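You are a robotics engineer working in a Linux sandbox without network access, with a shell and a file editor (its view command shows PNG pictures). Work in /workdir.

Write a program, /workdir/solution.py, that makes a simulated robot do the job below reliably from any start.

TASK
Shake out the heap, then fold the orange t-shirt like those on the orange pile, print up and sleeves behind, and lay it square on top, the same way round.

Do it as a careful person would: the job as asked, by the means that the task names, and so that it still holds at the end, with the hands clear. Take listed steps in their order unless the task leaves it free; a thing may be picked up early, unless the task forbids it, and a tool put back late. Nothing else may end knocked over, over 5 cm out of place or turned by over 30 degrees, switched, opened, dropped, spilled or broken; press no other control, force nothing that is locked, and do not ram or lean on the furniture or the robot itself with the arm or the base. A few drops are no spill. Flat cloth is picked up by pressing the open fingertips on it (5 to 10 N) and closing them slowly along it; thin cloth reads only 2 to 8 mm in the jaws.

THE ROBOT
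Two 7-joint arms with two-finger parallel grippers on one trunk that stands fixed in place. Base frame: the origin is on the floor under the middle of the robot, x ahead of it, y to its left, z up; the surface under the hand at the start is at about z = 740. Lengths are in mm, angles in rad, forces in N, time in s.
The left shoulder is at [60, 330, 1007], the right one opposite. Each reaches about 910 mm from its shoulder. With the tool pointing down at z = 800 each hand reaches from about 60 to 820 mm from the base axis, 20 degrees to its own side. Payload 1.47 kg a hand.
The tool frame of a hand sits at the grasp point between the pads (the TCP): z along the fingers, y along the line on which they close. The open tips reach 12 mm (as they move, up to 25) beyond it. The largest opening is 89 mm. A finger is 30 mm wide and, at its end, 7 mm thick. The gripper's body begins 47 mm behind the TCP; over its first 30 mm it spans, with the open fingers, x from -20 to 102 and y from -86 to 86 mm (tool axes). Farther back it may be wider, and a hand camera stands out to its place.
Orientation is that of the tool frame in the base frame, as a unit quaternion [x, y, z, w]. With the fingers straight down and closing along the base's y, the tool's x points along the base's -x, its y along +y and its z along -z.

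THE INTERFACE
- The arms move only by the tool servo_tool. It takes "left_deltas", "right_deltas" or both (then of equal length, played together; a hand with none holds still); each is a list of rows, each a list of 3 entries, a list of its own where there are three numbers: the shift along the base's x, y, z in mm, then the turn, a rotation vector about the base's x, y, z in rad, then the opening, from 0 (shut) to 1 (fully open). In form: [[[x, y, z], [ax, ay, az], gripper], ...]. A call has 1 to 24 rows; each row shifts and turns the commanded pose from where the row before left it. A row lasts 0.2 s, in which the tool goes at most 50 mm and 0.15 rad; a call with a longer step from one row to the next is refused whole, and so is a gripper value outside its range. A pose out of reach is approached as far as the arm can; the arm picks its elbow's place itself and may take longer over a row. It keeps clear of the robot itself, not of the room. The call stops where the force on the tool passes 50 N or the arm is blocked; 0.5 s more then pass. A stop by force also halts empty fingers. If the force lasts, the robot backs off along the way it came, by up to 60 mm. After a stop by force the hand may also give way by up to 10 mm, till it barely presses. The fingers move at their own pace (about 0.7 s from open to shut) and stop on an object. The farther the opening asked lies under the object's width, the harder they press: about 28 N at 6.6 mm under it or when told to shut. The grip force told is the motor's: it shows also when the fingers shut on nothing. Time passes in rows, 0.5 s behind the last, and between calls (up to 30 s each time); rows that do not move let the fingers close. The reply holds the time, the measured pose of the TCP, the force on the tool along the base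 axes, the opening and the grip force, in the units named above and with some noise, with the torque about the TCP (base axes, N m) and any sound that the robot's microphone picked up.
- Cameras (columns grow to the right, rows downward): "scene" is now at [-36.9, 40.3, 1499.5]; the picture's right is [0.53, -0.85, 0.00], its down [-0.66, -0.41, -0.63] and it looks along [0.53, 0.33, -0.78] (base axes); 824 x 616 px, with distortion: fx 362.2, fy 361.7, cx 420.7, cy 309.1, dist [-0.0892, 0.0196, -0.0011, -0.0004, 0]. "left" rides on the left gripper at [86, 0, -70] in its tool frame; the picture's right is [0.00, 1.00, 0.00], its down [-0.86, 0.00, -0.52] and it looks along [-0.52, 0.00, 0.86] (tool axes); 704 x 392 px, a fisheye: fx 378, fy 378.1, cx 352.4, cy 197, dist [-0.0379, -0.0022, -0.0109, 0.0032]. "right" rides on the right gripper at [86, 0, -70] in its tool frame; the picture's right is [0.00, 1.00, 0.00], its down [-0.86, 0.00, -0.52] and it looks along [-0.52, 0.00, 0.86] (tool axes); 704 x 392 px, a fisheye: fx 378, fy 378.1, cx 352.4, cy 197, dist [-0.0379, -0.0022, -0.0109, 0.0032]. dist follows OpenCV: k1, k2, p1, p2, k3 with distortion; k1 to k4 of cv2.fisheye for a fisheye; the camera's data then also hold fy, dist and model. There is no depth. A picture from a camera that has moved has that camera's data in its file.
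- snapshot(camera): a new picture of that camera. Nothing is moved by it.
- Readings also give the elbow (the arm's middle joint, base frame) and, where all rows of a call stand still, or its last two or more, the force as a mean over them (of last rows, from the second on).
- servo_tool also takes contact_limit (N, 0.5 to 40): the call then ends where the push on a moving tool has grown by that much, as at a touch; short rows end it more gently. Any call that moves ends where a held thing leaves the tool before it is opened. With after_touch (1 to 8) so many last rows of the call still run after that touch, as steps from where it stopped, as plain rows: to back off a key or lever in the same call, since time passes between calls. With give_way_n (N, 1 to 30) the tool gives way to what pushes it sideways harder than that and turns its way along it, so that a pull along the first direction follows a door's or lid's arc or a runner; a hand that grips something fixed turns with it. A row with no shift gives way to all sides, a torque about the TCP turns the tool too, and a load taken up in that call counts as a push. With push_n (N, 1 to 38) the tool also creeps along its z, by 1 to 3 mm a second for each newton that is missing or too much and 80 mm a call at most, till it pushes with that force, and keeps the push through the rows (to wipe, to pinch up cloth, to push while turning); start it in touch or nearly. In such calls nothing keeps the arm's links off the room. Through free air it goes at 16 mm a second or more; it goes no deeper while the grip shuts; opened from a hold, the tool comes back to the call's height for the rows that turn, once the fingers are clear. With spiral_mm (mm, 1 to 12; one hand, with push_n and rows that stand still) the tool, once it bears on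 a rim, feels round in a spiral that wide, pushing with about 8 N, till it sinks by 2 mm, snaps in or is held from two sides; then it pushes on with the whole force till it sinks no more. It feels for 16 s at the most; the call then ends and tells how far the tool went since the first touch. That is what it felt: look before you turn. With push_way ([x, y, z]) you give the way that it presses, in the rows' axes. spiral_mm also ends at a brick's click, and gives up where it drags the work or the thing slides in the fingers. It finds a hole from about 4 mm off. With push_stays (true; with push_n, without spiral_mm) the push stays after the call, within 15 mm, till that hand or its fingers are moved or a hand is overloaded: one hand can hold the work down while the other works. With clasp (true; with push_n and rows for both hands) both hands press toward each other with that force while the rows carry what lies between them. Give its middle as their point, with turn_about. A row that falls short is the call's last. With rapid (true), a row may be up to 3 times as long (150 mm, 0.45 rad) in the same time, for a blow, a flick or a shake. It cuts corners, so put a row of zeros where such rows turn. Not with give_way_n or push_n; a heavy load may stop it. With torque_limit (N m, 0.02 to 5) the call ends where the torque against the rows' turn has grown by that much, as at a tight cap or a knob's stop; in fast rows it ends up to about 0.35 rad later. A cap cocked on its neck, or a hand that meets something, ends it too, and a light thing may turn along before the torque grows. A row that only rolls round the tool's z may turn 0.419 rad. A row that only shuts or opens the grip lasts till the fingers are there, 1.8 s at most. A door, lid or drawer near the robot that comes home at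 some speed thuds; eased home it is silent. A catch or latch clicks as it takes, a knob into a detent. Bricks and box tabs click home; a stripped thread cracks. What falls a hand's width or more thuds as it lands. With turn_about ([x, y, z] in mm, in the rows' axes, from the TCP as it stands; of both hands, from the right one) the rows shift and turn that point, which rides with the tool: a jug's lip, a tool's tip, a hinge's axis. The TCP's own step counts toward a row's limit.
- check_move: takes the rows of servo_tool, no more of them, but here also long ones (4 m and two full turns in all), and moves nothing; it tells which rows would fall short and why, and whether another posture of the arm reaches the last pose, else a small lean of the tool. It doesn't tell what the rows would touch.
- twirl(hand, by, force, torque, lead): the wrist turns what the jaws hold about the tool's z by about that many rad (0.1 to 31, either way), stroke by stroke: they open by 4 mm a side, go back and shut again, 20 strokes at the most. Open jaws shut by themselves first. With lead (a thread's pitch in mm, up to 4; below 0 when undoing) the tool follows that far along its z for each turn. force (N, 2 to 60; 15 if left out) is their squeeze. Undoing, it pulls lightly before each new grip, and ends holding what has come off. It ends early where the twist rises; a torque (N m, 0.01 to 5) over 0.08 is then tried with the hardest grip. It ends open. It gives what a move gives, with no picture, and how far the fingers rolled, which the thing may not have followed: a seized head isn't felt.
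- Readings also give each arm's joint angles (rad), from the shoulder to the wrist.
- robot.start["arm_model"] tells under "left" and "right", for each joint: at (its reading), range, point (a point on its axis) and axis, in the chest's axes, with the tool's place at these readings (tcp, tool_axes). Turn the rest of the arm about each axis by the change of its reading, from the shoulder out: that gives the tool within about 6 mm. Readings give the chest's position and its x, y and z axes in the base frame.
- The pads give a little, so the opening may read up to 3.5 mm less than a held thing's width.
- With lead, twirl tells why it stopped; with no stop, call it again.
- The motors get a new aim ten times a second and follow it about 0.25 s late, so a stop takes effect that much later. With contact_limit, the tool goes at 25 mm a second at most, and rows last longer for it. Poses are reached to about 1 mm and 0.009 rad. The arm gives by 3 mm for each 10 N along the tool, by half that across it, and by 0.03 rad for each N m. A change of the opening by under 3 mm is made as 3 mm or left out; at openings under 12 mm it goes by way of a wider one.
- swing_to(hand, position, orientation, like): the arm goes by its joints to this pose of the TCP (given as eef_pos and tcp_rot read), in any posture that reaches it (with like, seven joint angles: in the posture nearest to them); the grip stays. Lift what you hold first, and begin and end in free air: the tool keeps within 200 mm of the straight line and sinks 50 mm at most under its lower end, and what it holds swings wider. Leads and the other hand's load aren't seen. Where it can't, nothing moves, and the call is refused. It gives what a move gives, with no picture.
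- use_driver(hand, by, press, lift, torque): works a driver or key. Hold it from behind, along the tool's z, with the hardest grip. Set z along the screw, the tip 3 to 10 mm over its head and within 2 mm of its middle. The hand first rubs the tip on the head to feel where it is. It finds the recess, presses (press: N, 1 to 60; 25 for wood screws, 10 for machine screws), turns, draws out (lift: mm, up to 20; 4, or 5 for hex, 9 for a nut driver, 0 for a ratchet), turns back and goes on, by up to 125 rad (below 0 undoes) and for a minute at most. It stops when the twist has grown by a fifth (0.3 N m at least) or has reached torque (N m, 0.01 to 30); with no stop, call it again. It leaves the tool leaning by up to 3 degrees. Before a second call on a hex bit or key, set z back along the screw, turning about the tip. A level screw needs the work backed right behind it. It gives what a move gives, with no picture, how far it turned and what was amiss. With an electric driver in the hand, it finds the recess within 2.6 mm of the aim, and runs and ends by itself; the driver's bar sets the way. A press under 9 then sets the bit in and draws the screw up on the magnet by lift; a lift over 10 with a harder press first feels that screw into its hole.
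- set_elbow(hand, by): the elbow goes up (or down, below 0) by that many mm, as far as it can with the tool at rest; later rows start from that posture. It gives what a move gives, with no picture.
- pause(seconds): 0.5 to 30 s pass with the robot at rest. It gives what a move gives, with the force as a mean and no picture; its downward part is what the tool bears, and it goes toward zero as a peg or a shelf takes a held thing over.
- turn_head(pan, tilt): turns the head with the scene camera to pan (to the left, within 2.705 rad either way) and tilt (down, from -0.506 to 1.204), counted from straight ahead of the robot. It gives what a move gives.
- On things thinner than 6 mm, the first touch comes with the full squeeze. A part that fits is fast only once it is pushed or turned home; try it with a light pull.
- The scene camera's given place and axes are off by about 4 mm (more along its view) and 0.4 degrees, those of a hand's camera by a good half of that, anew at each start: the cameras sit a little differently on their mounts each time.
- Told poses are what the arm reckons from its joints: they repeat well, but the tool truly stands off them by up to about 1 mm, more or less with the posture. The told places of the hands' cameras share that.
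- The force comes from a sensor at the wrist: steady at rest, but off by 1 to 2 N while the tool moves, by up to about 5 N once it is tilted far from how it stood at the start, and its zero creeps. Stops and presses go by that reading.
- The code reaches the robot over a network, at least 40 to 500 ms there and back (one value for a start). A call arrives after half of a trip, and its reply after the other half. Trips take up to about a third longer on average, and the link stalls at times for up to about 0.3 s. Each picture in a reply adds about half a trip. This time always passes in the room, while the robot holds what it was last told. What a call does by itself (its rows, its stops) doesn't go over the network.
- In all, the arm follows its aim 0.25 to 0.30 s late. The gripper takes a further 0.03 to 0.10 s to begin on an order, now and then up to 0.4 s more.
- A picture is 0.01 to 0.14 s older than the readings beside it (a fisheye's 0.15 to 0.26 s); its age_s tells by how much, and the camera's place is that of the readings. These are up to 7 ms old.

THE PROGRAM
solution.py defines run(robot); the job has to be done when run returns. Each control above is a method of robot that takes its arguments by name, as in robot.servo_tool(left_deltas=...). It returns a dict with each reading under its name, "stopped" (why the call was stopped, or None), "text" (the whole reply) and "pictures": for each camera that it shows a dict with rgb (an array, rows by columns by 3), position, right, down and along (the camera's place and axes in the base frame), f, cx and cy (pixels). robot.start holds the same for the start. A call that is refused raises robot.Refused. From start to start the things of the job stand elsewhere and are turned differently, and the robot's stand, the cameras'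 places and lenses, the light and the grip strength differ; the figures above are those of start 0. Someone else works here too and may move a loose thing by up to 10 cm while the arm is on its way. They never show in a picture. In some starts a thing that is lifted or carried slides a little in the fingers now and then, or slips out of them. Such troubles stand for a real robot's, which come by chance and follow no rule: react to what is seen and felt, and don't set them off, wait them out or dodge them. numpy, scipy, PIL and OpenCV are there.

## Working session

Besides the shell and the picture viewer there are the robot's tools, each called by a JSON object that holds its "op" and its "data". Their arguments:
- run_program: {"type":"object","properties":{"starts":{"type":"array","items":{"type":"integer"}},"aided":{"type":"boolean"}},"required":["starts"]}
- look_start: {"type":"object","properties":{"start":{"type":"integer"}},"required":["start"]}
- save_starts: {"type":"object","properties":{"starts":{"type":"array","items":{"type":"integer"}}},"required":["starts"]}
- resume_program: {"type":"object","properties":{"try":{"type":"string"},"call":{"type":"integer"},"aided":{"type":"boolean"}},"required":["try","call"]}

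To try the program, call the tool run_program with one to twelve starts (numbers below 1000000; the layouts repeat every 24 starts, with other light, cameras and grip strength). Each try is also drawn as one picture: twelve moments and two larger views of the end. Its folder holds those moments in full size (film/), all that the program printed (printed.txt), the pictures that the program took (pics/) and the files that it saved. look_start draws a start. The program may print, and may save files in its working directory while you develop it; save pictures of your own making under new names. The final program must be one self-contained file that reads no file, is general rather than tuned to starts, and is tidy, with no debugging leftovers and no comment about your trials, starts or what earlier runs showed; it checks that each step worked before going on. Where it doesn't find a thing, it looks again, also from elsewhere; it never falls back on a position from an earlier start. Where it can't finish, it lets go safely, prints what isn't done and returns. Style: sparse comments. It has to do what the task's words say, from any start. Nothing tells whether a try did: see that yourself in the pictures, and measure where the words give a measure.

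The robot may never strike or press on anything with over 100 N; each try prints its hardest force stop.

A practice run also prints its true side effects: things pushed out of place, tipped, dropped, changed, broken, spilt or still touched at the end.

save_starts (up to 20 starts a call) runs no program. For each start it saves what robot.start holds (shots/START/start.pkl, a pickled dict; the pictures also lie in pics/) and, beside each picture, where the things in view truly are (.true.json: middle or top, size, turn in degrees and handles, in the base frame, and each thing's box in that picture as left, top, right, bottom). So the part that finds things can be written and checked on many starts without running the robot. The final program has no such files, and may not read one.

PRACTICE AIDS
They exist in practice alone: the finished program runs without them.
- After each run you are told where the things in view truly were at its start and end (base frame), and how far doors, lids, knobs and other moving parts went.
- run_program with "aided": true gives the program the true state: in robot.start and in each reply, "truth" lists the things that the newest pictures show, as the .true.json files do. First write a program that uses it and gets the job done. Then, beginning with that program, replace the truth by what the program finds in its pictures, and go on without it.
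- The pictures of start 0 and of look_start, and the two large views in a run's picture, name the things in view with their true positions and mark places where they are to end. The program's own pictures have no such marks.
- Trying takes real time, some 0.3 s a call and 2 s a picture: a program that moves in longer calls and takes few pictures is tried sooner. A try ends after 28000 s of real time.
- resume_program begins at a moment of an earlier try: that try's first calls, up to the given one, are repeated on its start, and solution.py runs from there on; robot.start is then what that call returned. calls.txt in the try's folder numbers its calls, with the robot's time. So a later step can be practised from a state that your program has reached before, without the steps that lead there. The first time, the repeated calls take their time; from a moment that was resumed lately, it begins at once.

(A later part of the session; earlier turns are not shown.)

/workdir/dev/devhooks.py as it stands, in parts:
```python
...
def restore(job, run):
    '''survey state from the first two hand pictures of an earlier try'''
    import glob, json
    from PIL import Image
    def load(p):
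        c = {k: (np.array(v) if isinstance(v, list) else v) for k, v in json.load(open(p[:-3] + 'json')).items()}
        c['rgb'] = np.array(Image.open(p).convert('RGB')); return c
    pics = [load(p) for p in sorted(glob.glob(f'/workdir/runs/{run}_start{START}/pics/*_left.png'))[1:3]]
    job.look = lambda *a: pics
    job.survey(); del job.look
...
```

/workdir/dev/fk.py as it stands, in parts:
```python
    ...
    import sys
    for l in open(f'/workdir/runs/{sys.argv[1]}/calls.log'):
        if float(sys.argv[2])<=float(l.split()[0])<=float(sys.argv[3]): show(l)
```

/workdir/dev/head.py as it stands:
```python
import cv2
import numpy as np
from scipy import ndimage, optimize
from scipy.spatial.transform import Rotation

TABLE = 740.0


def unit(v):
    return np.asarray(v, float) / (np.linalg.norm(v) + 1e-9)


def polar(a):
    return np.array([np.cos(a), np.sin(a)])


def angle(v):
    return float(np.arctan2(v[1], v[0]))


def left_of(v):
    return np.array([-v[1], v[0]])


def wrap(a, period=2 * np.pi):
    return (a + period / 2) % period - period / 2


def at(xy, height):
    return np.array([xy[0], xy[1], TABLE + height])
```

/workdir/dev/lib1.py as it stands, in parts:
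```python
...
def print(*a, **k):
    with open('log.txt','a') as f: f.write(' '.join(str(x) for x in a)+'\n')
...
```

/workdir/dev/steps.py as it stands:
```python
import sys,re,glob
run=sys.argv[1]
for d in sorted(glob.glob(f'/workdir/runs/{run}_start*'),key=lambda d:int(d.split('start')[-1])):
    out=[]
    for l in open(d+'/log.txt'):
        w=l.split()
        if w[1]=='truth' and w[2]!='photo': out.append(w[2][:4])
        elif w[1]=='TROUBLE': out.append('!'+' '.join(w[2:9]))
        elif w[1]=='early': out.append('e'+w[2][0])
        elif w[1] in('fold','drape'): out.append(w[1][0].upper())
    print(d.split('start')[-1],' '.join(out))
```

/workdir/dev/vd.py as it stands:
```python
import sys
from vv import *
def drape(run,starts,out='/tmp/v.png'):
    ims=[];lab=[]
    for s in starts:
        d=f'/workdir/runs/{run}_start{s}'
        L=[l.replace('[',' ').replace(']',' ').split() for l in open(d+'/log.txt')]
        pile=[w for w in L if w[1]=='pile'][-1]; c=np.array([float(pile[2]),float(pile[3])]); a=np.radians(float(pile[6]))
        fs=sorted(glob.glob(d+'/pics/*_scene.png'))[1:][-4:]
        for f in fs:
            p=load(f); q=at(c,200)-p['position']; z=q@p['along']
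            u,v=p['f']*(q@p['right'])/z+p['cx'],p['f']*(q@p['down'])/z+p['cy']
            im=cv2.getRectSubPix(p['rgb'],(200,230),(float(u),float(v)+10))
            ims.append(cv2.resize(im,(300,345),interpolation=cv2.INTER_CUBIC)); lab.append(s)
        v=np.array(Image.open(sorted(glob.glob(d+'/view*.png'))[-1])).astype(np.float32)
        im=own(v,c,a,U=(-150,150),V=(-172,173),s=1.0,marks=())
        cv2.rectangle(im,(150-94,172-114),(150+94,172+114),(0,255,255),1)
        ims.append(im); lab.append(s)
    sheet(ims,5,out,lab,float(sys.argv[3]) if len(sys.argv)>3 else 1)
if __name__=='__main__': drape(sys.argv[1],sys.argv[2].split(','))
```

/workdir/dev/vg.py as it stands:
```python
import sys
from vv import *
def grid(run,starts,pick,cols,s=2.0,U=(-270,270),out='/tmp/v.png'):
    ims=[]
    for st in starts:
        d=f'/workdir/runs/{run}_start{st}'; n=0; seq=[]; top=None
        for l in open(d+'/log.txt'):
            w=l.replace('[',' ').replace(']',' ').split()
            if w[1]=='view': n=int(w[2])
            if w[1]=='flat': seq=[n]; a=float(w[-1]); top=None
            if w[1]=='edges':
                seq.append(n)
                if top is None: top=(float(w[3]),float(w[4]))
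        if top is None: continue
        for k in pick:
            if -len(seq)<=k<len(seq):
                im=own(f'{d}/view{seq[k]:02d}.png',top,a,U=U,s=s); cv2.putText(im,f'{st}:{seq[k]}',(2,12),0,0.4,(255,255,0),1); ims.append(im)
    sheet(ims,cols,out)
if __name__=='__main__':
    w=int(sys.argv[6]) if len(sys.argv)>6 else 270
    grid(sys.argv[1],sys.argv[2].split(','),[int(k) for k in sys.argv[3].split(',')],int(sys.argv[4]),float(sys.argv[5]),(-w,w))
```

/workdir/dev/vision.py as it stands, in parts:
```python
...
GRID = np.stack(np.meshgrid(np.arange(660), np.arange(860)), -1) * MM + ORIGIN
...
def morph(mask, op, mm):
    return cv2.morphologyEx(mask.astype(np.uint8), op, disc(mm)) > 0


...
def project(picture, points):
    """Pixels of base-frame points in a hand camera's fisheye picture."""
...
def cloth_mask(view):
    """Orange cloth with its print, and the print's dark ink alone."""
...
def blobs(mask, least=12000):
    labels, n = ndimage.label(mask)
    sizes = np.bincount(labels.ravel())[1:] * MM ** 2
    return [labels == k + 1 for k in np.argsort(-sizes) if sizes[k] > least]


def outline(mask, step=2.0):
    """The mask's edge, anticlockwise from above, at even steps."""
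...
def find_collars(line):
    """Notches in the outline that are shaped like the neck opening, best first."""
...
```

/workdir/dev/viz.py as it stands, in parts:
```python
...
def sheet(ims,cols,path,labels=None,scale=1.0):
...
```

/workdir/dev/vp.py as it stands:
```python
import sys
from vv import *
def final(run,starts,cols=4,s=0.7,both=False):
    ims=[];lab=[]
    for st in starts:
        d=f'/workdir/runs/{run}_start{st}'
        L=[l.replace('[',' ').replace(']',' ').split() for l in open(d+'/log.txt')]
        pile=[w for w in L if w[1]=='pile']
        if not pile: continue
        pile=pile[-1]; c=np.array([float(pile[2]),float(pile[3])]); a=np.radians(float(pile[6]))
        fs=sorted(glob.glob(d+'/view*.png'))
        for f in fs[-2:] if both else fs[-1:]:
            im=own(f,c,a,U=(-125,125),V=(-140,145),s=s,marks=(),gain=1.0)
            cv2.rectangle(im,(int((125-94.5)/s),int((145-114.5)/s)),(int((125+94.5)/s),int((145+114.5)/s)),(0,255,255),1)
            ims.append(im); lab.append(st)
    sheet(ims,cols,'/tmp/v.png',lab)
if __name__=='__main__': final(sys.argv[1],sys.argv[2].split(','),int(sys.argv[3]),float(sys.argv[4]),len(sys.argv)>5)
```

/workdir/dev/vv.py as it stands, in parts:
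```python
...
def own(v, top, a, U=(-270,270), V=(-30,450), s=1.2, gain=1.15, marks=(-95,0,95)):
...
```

```bash
cd /workdir/dev; cat > rep.py <<'E'
import sys,glob,re
run=sys.argv[1]; keys=sys.argv[2].split(',') if len(sys.argv)>2 else []
for d in sorted(glob.glob(f'/workdir/runs/{run}_start*'),key=lambda d:int(d.split('start')[-1])):
    L=[l.strip().split(' ',1)[1] for l in open(d+'/log.txt')]
    P=eval(L[0][2:]) if L[0].startswith('P ') else {}
    out=d.split('start')[-1]+' '+str([P.get(k) for k in keys])
    for i,l in enumerate(L):
        if l.startswith('drape'): out+='\n   '+L[i-1][6:]+' w'+l.split()[1]
        if l.startswith('faults'): out+=' '+l[7:]+' z'+L[i+1].split()[-1]
    print(out)
E
python3 steps.py 015; python3 rep.py 015 widen,end,endgap,sweep,drop,dopen; grep -hE 'short|swing|strip' ../runs/015_start*/log.txt | cut -c1-250; python3 vp.py 015 24,25,26,27,28,30,35,36,39,43,45,46 6 1.05; cp /tmp/v.png /tmp/v1.png; python3 vg.py 015 24,25,26,27,28,30,35,36,39,43,45,46 -1 6 1.25 140
```

```text
24 shak hung diag hung diag shou F F F F D end
25 shak hung diag shou F F F F D end
26 shak hung diag shou F F F F D end
27 shak hung diag shou F F F F D end
28 shak hung diag shou F F F F D end
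30 shak hung diag shou F F F F D end
35 shak hung diag shou F F F F D end
36 shak hung diag hung diag hung diag hung diag shou F F F F D end
39 shak hung diag hung diag shou shou shou hung diag shou F F F F D
43 shak hung diag shou F F F F D end
45 shak hung diag shou F F F F D end
46 shak hung diag hung diag shou F F F F D end
24 [16, 10, 20, 35, 0, 0.56]
   [[6.2 16.2 3.7] [5.9 13.4 4.4]] w139 [-102 87.2 -102 119] 3.78 46.5 0.931 0.0648 z839
25 [6, 22, 20, 35, 0, 0.56]
   [[6.5 15.9 4.2] [5.3 18.7 4]] w141 [-96.6 93.1 -101 127] 2.83 43.8 0.837 0.0451 z818
26 [6, 10, 20, 35, 0, 0.56]
   [[5.3 25.5 3.3] [6.5 17 4.5]] w141 [-101 90.6 -106 121] 5.71 27.5 0.966 0.0596 z818
27 [16, 10, 14, 45, 6, 0.56]
   [[6 11.2 3.4] [6 17.4 4]] w142 [-99.1 93.6 -109 123] 6.92 27.2 0.949 0.031 z825
28 [24, 10, 20, 35, 0, 0.56]
   [[6.3 14.8 4] [4.5 27.9 4.2]] w140 [-96.7 103 -116 117] 18.7 21.3 0.954 0.0564 z824
30 [6, 10, 14, 45, 6, 0.56]
   [[6 10.9 4] [6 11.9 4.05]] w145 [-97.1 83.8 -102 125] -3.44 32.6 0.918 0.0388 z818
35 [16, 0, 14, 45, 6, 0.56]
   [[7.2 9.3 3.7] [5.2 12.8 4.5]] w143 [-103 96.3 -112 107] 5.2 12.4 0.921 0.0392 z825
36 [24, 10, 14, 45, 6, 0.56]
   [[6.8 9.6 3.8] [6.5 9.4 4.1]] w141 [-88.8 97.7 -110 118] 6.92 25.6 0.928 0.0492 z818
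39 [16, 22, 20, 35, 0, 0.56]
   [[4 27.6 4.2] [6.4 17.5 3.89]] w142
43 [16, 10, 20, 45, 8, 0.56]
   [[4.3 27.9 3.9] [3.2 5.7 4.6]] w147 [-120 95.5 -117 103] 11.8 15.1 0.847 0.0525 z817
45 [12, 10, 16, 45, 6, 0.5]
   [[5.1 19.4 4.2] [3.6 28.3 4.1]] w142 [-119 103 -105 119] 15.7 34.6 0.967 0.0705 z816
46 [16, 10, 20, 35, 0, 0.48]
   [[6.8 7.8 4.2] [6.8 8.8 3.69]] w143 [-99 90.9 -111 123] -0.127 27.8 0.896 0.0555 z819
230/1467 strip 69.7 [-2.92 2.8]
157/1055 strip 67.8 [-3.78 0.393]
165/1060 strip 61.8 [4.77 3.71]
176/1082 strip 66.4 [5.64 -5.46]
163/1025 strip 69.9 [2.41 -5.03]
157/969 strip 61.6 [4.6 -4.77]
161/1052 strip 54.1 [5.53 6.03]
293/1796 strip 65.9 [4 -3.94]
318/1892 strip 61.5 [3.43 0.0314]
155/970 strip 55.9 [8.59 1.73]
181/1090 strip 71.7 [4.72 -3.89]
211/1331 strip 58 [5.29 1.79]
```

View /tmp/v1.png

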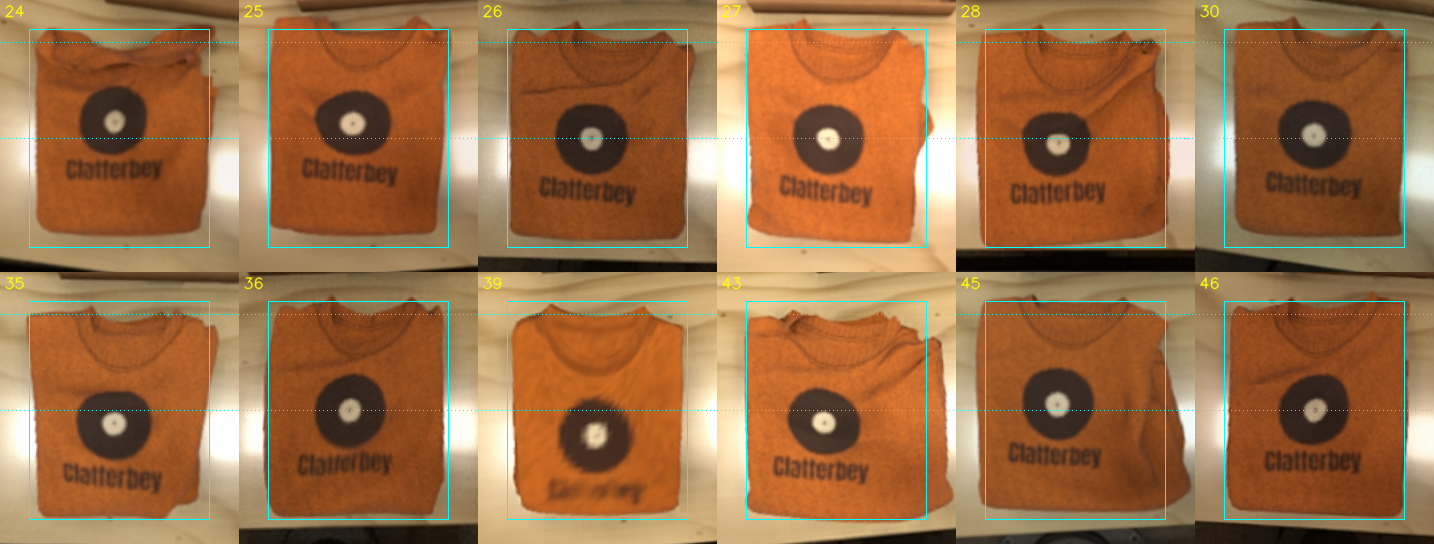

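View /tmp/v.png

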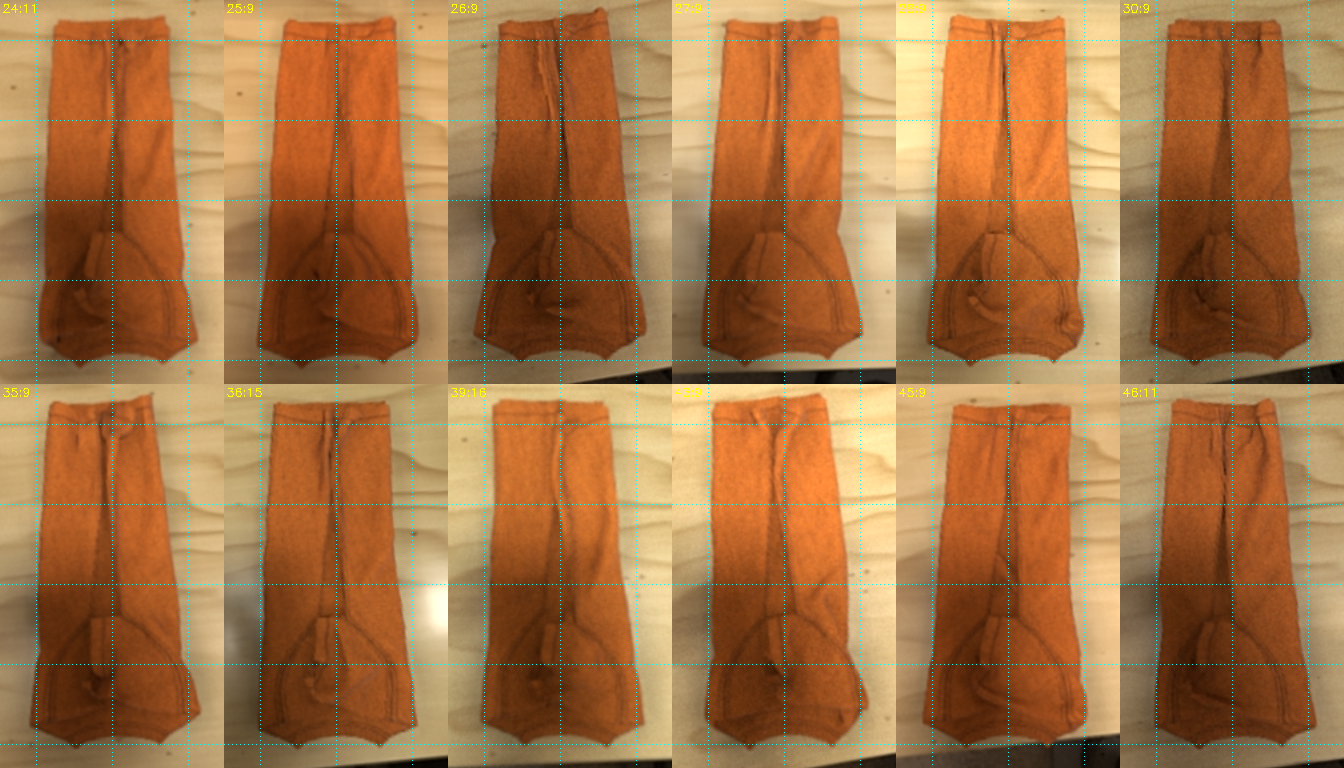

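```bash
cd /workdir/dev; cat > vside.py <<'E'
import sys
from vv import *
run=sys.argv[1]; ims=[];lab=[]
for s in sys.argv[2].split(','):
    d=f'/workdir/runs/{run}_start{s}'
    L=[l.replace('[',' ').replace(']',' ').split() for l in open(d+'/log.txt')]
    if not [w for w in L if w[1]=='corners']: continue
    pile=[w for w in L if w[1]=='pile'][-1]; c=np.array([float(pile[2]),float(pile[3])])
    p=load(sorted(glob.glob(d+'/pics/*_left.png'))[-1])
    X,Z=np.meshgrid(np.arange(-170,170,0.72),np.arange(125,-45,-0.72))
    u,v=project(p,np.stack([c[0]+X,c[1]+0*X,TABLE+Z],-1))
    im=cv2.remap(p['rgb'],u.astype(np.float32),v.astype(np.float32),cv2.INTER_CUBIC)
    ims.append(np.clip(im*(150/np.percentile(im[...,0],70)),0,255).astype(np.uint8)); lab.append(s)
sheet(ims,3,'/tmp/v.png',lab)
E
python3 vd.py 015 24,27,28,43,45 0.85; cp /tmp/v.png /tmp/v1.png; python3 vside.py 015 24,25,26,27,28,30,35,36,39,43,45,46; grep -h corners ../runs/015_start*/log.txt
```

```text
278/1737 corners [[83 -94] [-84 -94] [-91 113] [78 113]]
196/1419 corners [[-80 -96] [-95 120] [93 132] [94 -91]]
204/1400 corners [[91 -96] [-82 -106] [-99 102] [88 117]]
219/1433 corners [[96 -90] [-78 -110] [-92 103] [97 119]]
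201/1346 corners [[95 -117] [-102 -95] [-82 104] [100 110]]
196/1294 corners [[88 -92] [-88 -104] [-91 108] [87 119]]
199/1359 corners [[79 -114] [-50 -111] [-104 92] [98 100]]
331/2148 corners [[83 -110] [-82 -109] [-89 113] [81 113]]
190/1235 corners [[-137 -102] [-107 79] [93 100] [89 -107]]
228/1440 corners [[100 -95] [-134 -90] [-98 94] [107 122]]
252/1577 corners [[81 -98] [-92 -107] [-102 116] [81 113]]
```

View /tmp/v1.png

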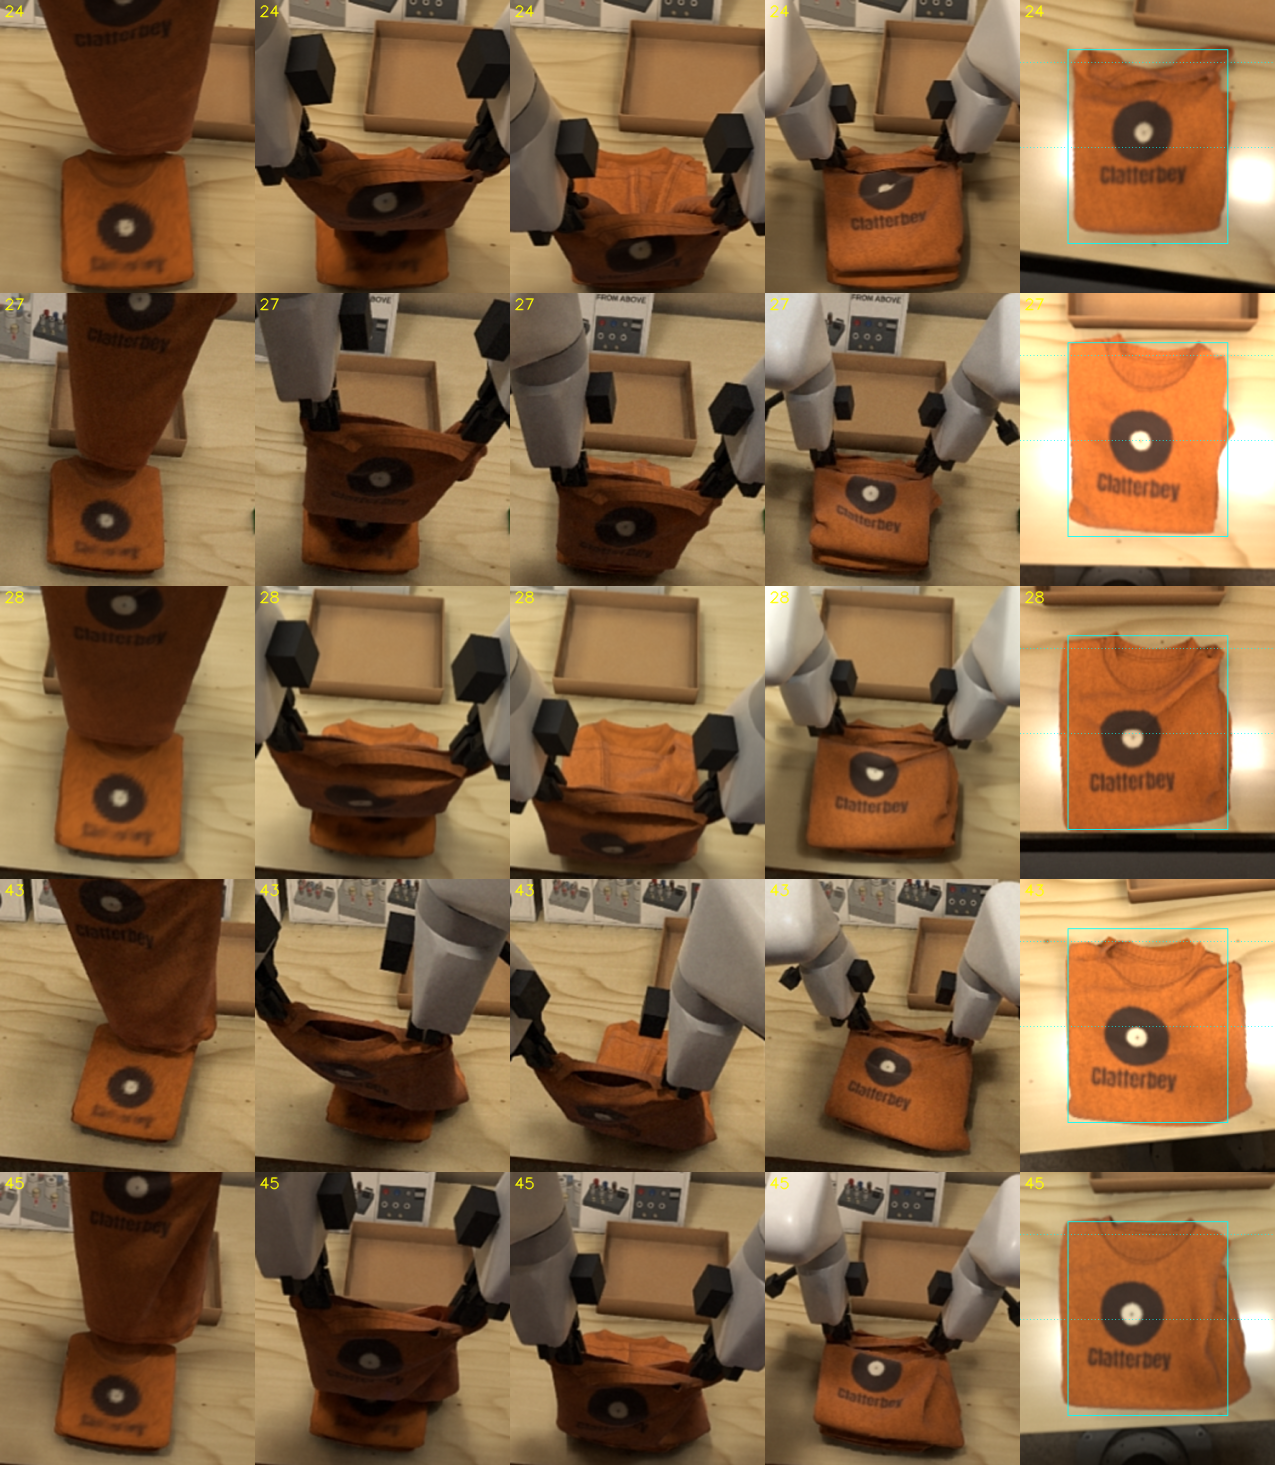

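View /tmp/v.png

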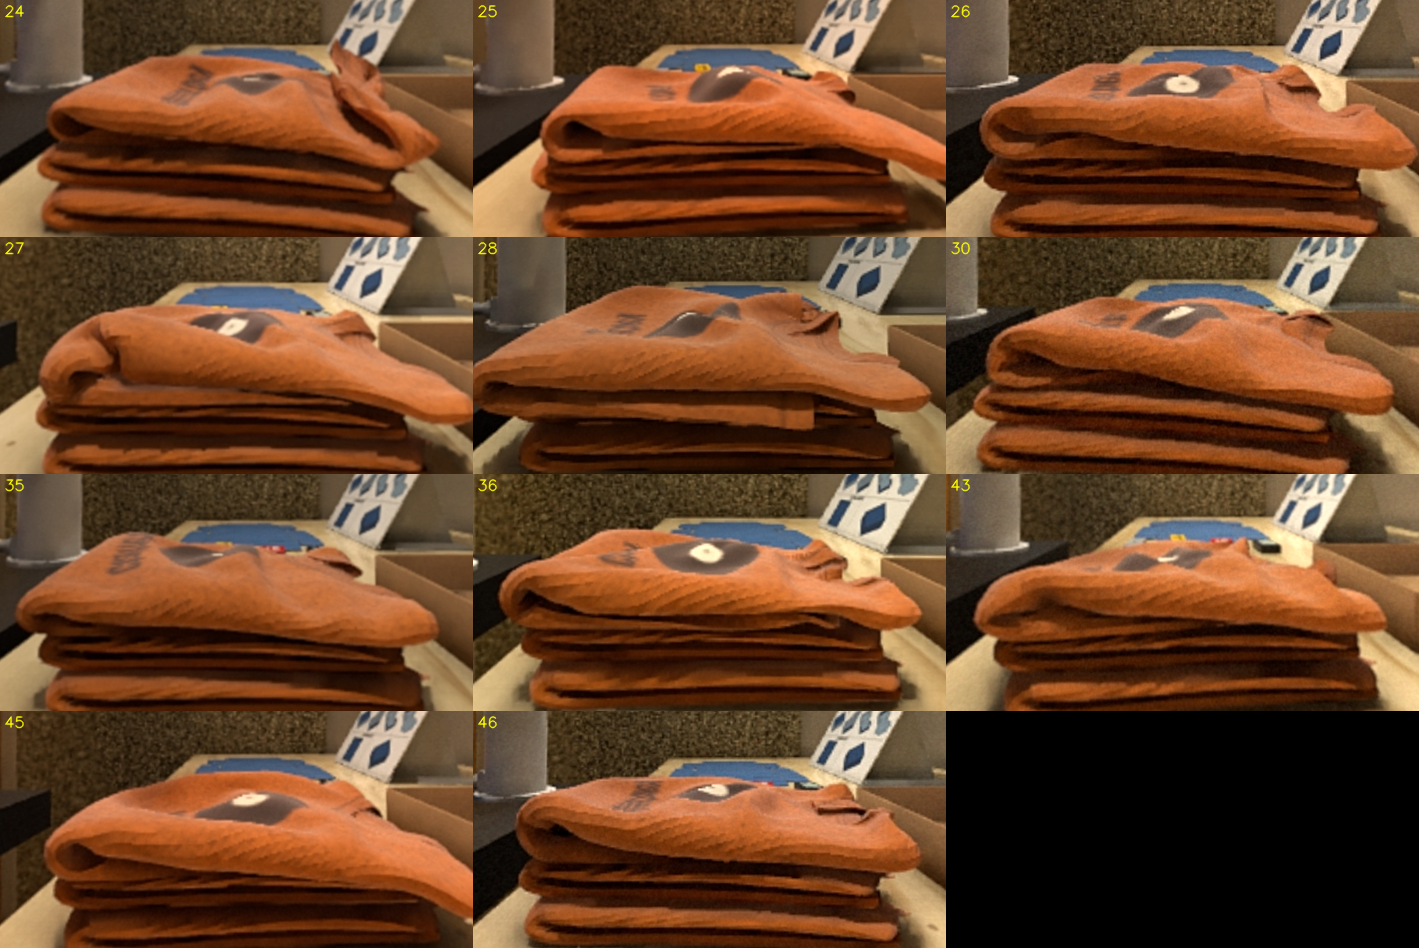

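```bash
cd /workdir/dev; cat > vsh.py <<'E'
import sys
from vv import *
ims=[];lab=[]
for rs in sys.argv[1].split(','):
    run,st=rs.split(':'); d=f'/workdir/runs/{run}_start{st}'; n=0; seq=[]; top=None; pin=''
    for l in open(d+'/log.txt'):
        w=l.replace('[',' ').replace(']',' ').split()
        if w[1]=='view': n=int(w[2])
        if w[1]=='flat': seq=[n]; a=float(w[-1]); top=None
        if w[1]=='edges':
            seq.append(n)
            if top is None: top=(float(w[3]),float(w[4]))
        if w[1]=='pinch': pin=' '.join(w[2::3])
        if w[1]=='drape': break
    im=own(f'{d}/view{seq[int(sys.argv[2])]:02d}.png',top,a,U=(-130,130),V=(-15,200),s=0.72,marks=()).astype(np.float32)
    g=im[...,0]; g=g/cv2.GaussianBlur(g,(0,0),18); im=np.dstack([np.clip(128+(cv2.GaussianBlur(g,(0,0),1.2)-1)*520,0,255)]*3).astype(np.uint8)
    for sd in(1,-1):
        for v in(15,65): cv2.line(im,(int((130-sd*84)/.72),int((200-v)/.72)),(int((130-sd*54)/.72),int((200-v)/.72)),(255,0,0),1)
    ims.append(im); lab.append(rs+' '+pin)
sheet(ims,4,'/tmp/v.png',lab)
E
python3 vsh.py 015:28,015:43,015:45,015:24,015:25,015:27,015:30,015:36,014:0,014:1,014:8,014:17 -1; grep -h fold ../runs/015_start{28,43,45,30,36}/log.txt | awk 'NR%4==0'
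```

```text
154/967 fold -1 [-202.94  181.25] 105 -0.00177
147/922 fold -1 [-193.25  163.75] 94.2 0.00603
172/1032 fold -1 [-200.95  176.39] 104 0.000345
147/894 fold -1 [-202.87  177.72] 106 -0.00564
284/1766 fold -1 [-197.35  173.26] 99.5 0.0105
```

View /tmp/v.png

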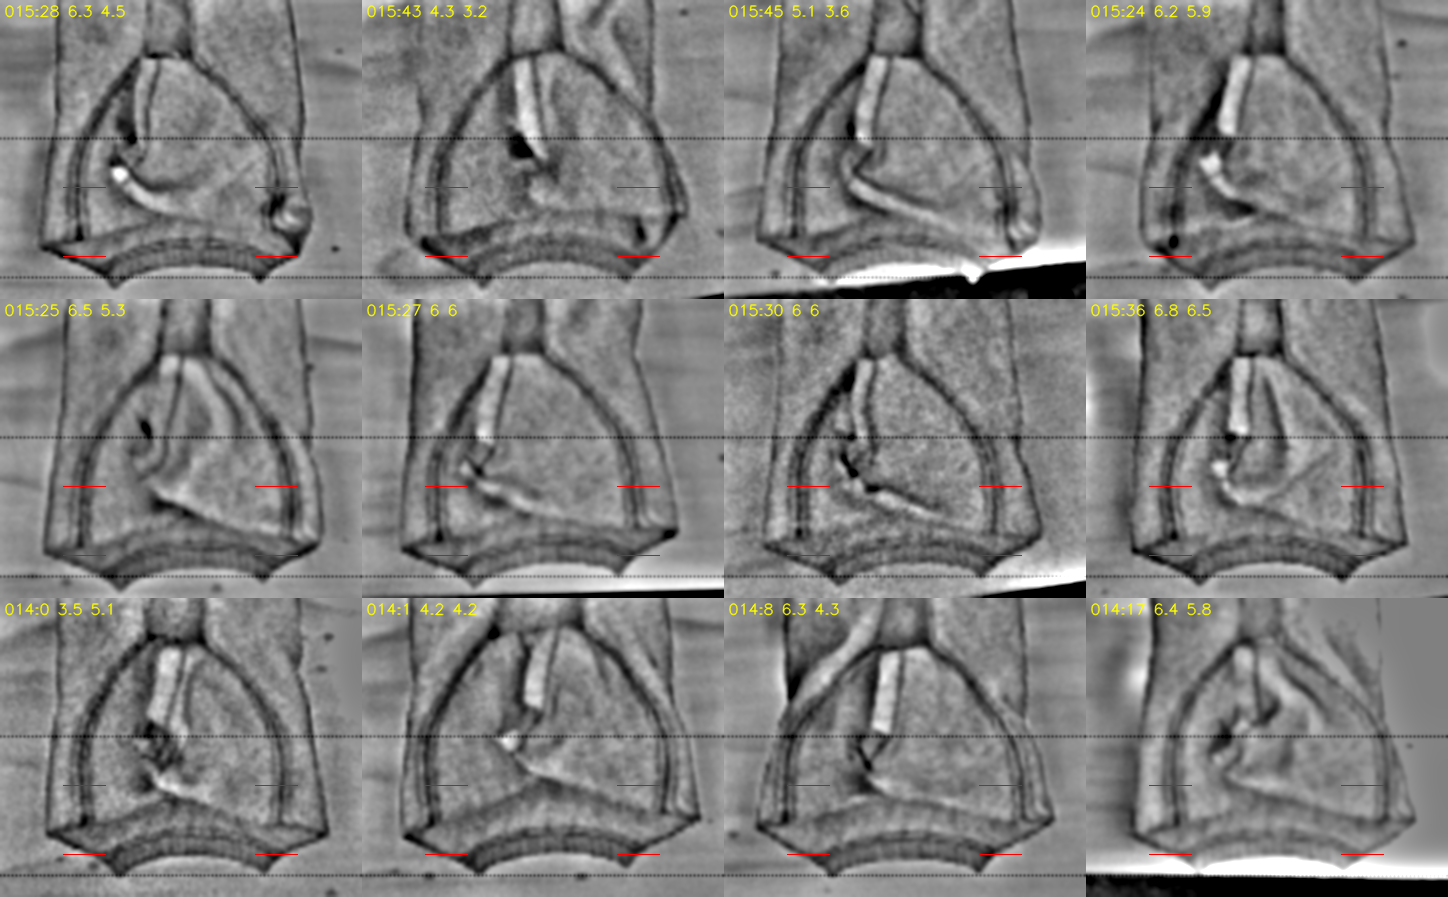

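```bash
cd /workdir/dev; grep -hE ' (flat|collar|face|diagonal|shoulders|plan) ' ../runs/015_start39/log.txt | cut -c1-150 | grep -v truth; python3 vt.py 015 24,36,39,46 hung,diagonal,shoulders 6 0.48
```

```text
58/521 diagonal 426
90/747 collar 84.3 6.16 1.77 [[0.104 96] [1.6 0]]
103/825 diagonal 375
112/879 collar 99.9 7.35 0.922 [[0.441 96] [0.414 96]]
112/879 face 0.00956 0
120/908 plan [185 [324. 449.] [ 0.98 -0.17] 22.5 63.7 21.4]
125/960 shoulders 316 79.3
136/1024 collar 98.3 12.6 0.436 [[0.422 96] [0.402 96]]
136/1024 flat [153 153 151 145 153 160] [226 200] 393 0.0528 -0.114
136/1024 face 0.00568 0
145/1062 plan [184 [324.  450.5] [ 0.98 -0.17] 22.5 63.7 16.5]
149/1111 shoulders 306 79.9
160/1181 collar 103 11.8 0.681 [[0.403 96] [0.407 96]]
160/1181 flat [156 158 159 155 157 158] [237 232] 396 0.0677 -0.106
160/1181 face 0.00687 0
169/1223 plan [184 [324.  450.5] [ 0.98 -0.17] 22.5 64.6 19.5]
173/1262 shoulders 314 76
182/1322 collar 102 12.8 0.564 [[0.423 96] [0.39 96]]
182/1322 flat [160 160 159 159 159 160] [225 237] 399 0.035 -0.131
217/1524 diagonal 443
227/1572 collar 102 12.5 0.962 [[0.358 96] [0.406 96]]
227/1572 face 0.00709 0
235/1596 plan [179 [324.  430.5] [ 1.   -0.09] 27 49.6 0.472]
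240/1628 shoulders 325 72.6
251/1669 collar 103 11.8 0.888 [[0.375 96] [0.426 96]]
251/1669 flat [154 153 153 153 154 153] [241 236] 422 0.0516 -0.0383
251/1669 face 0.0102 0
```

View /tmp/v.png

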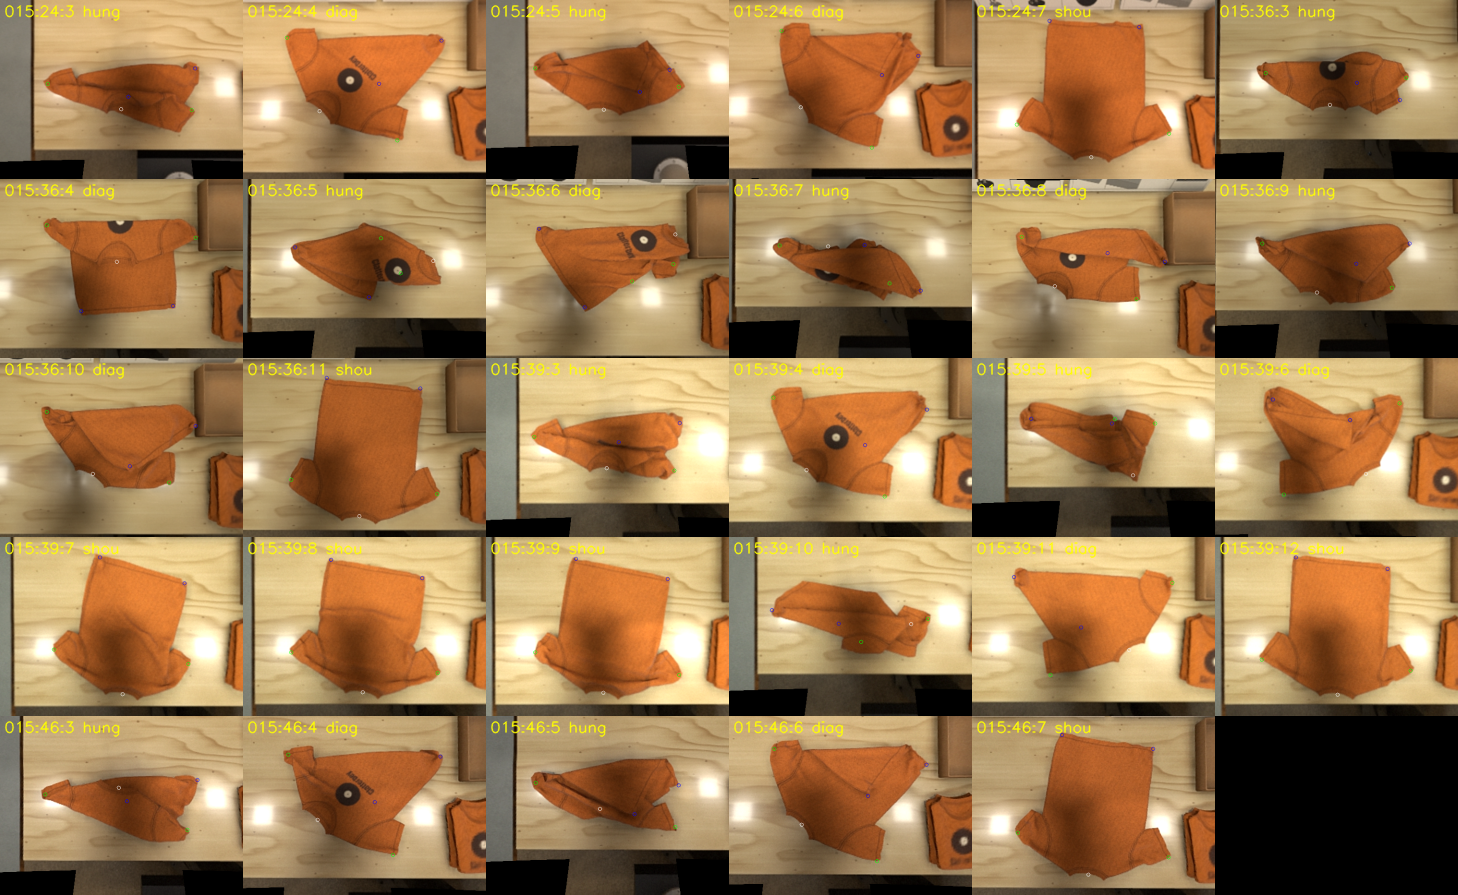

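```bash
cd /workdir/dev; cat > neck.py <<'E'
import sys
from vv import *
for run in sys.argv[1:]:
  for d in sorted(glob.glob(f'/workdir/runs/{run}_start*'),key=lambda d:int(d.split('start')[-1])):
    C=[(float(l.split()[0]),[np.array(x.split(),float) for x in re.findall(r'[lr] \[([^\]]*)\]',l)]) for l in open(d+'/calls.log')]
    out=d.split('/')[-1]; 
    for l in open(d+'/log.txt'):
        w=l.replace('[',' ').replace(']',' ').split()
        if w[1]=='pile': c=np.array([float(w[2]),float(w[3])]); a=np.radians(float(w[6])); fr=np.array([left_of(polar(a)),polar(a)])
        if w[1]=='flat': a0=float(w[-1]); f0=np.array([left_of(polar(a0)),polar(a0)])
        if w[1]=='edges': top=np.array([float(w[3]),float(w[4])])
        if w[1]=='drape': out+=f' aside {float(w[3]):.0f} |'
        if w[1]=='truth' and w[2] in('photo','end') and 'fr' in globals():
            t=float(w[0].split('/')[0]); h=min(C,key=lambda r:abs(r[0]-t))[1]
            n=np.array(w[15:18],float); hem=(np.array(w[3:5],float)+np.array(w[6:8],float))/2
            m=(h[0]+h[1])[:2]/2
            out+=f" n{(fr@(n[:2]-c))[0]:.0f} h{(fr@(hem-c))[0]:.0f}"+(f" m{(fr@(m-c))[0]:.0f} |" if w[2]=='photo' else ' ||')
    print(out)
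E
python3 neck.py 014 015
python3 - <<'E'
from vv import *
for f in ['015_start24/view04','015_start46/view04','014_start0/view04','014_start16/view04','014_start23/view04']:
    v=np.array(Image.open(f'/workdir/runs/{f}.png')).astype(np.float32); cloth,ink=cloth_mask(v); b=blobs(cloth)[0]
    cs=find_collars(outline(b)); m=blobs(morph(ndimage.binary_fill_holes(ink&b),cv2.MORPH_OPEN,17),2000)
    if cs and m: print(f, cs[0]['frame']@(GRID[m[0]].mean(0)-cs[0]['middle']), np.cross(*cs[0]['frame']))
E
```

```text
014_start0 aside 2 | n-8 h-12 m2 | n-7 h-11 m2 | n-8 h-10 m2 | n-8 h-10 m2 | n-14 h-9 ||
014_start1 aside 1 | n-9 h-21 m1 | n-9 h-2 m1 | n-9 h-0 m1 | n-10 h0 m1 | n-10 h0 ||
014_start3 aside 0 | n-15 h-10 m-0 | n-13 h-8 m1 | n-14 h-5 m0 | n-15 h-2 m1 | n-27 h-3 ||
014_start5 aside 1 | n-2 h11 m1 | n-2 h7 m1 | n-2 h11 m1 | n-3 h8 m2 | n-8 h7 ||
014_start8 aside 1 | n2 h8 m0 | n2 h7 m2 | n2 h8 m1 | n2 h8 m1 | n-5 h8 ||
014_start9 aside 1 | n-3 h0 m0 | n-2 h-12 m2 | n-1 h-10 m2 | n-2 h-10 m1 | n-7 h-9 ||
014_start10 aside 1 | n-13 h-8 m1 | n-13 h-5 m1 | n-13 h-4 m1 | n-12 h-6 m1 | n-5 h-6 ||
014_start14 aside 2 | n-7 h-10 m1 | n-5 h7 m2 | n-5 h7 m2 | n-5 h6 m1 | n-5 h6 ||
014_start16 aside 1 | n-5 h-31 m0 | n-4 h-32 m2 | n-4 h-30 m1 | n-5 h-28 m1 | n-9 h-29 ||
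014_start17 aside 1 | n-2 h-14 m2 | n-2 h-4 m2 | n-3 h-3 m1 | n-3 h0 m2 | n-9 h0 ||
014_start19 n413 h333 ||
014_start23 aside 1 | n-7 h-2 m-0 | n-8 h-9 m1 | n-8 h-11 m0 | n-7 h-10 m1 | n-13 h-10 ||
015_start24 aside 0 | n-11 h-41 m-2 | n-10 h-36 m-1 | n-11 h-36 m-1 | n-12 h-37 m-2 | n-11 h-35 ||
015_start25 aside 2 | n-7 h-13 m-0 | n-7 h-11 m0 | n-7 h-9 m0 | n-8 h-8 m-1 | n-12 h-9 ||
015_start26 aside 1 | n-10 h-6 m-0 | n-9 h-11 m-1 | n-10 h-12 m-1 | n-9 h-11 m-1 | n-16 h-11 ||
015_start27 aside 1 | n-7 h-20 m-0 | n-7 h-4 m-1 | n-7 h-4 m-1 | n-8 h-12 m-1 | n-10 h-9 ||
015_start28 aside 2 | n-14 h-4 m-0 | n-13 h-22 m1 | n-13 h-21 m1 | n-15 h-22 m-1 | n-8 h-21 ||
015_start30 aside 0 | n-12 h-14 m1 | n-16 h-28 m-2 | n-15 h-24 m-1 | n-16 h-22 m-1 | n-18 h-22 ||
015_start35 aside 1 | n-15 h-29 m-1 | n-14 h-14 m-0 | n-15 h-12 m-0 | n-16 h-8 m-1 | n-15 h-6 ||
015_start36 aside 2 | n-4 h-16 m1 | n-5 h-5 m1 | n-6 h-4 m0 | n-7 h-3 m-1 | n-20 h-3 ||
015_start39 aside 2 | n-11 h-31 m-0 | n-10 h-30 m1 | n-11 h-28 m0 | n-12 h-25 m-0 |
015_start43 aside -1 | n-8 h-63 m-3 | n-8 h-51 m-2 | n-7 h-52 m-2 | n-8 h-53 m-3 | n-11 h-54 ||
015_start45 aside 2 | n2 h-54 m0 | n2 h-50 m-1 | n2 h-44 m-0 | n2 h-48 m-1 | n1 h-48 ||
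015_start46 aside 1 | n-15 h-27 m-2 | n-15 h-19 m-1 | n-15 h-18 m-1 | n-16 h-19 m-1 | n-18 h-20 ||
015_start24/view04 [  3.28 138.79] 0.9999999999805715
015_start46/view04 [ 10.87 133.45] 0.9999999999810631
014_start0/view04 [ 11.18 136.59] 0.9999999999806182
014_start16/view04 [  4.32 138.64] 0.9999999999800304
014_start23/view04 [  7.94 136.91] 0.9999999999808127<stdin>:5: DeprecationWarning: Arrays of 2-dimensional vectors are deprecated. Use arrays of 3-dimensional vectors instead. (deprecated in NumPy 2.0)
```

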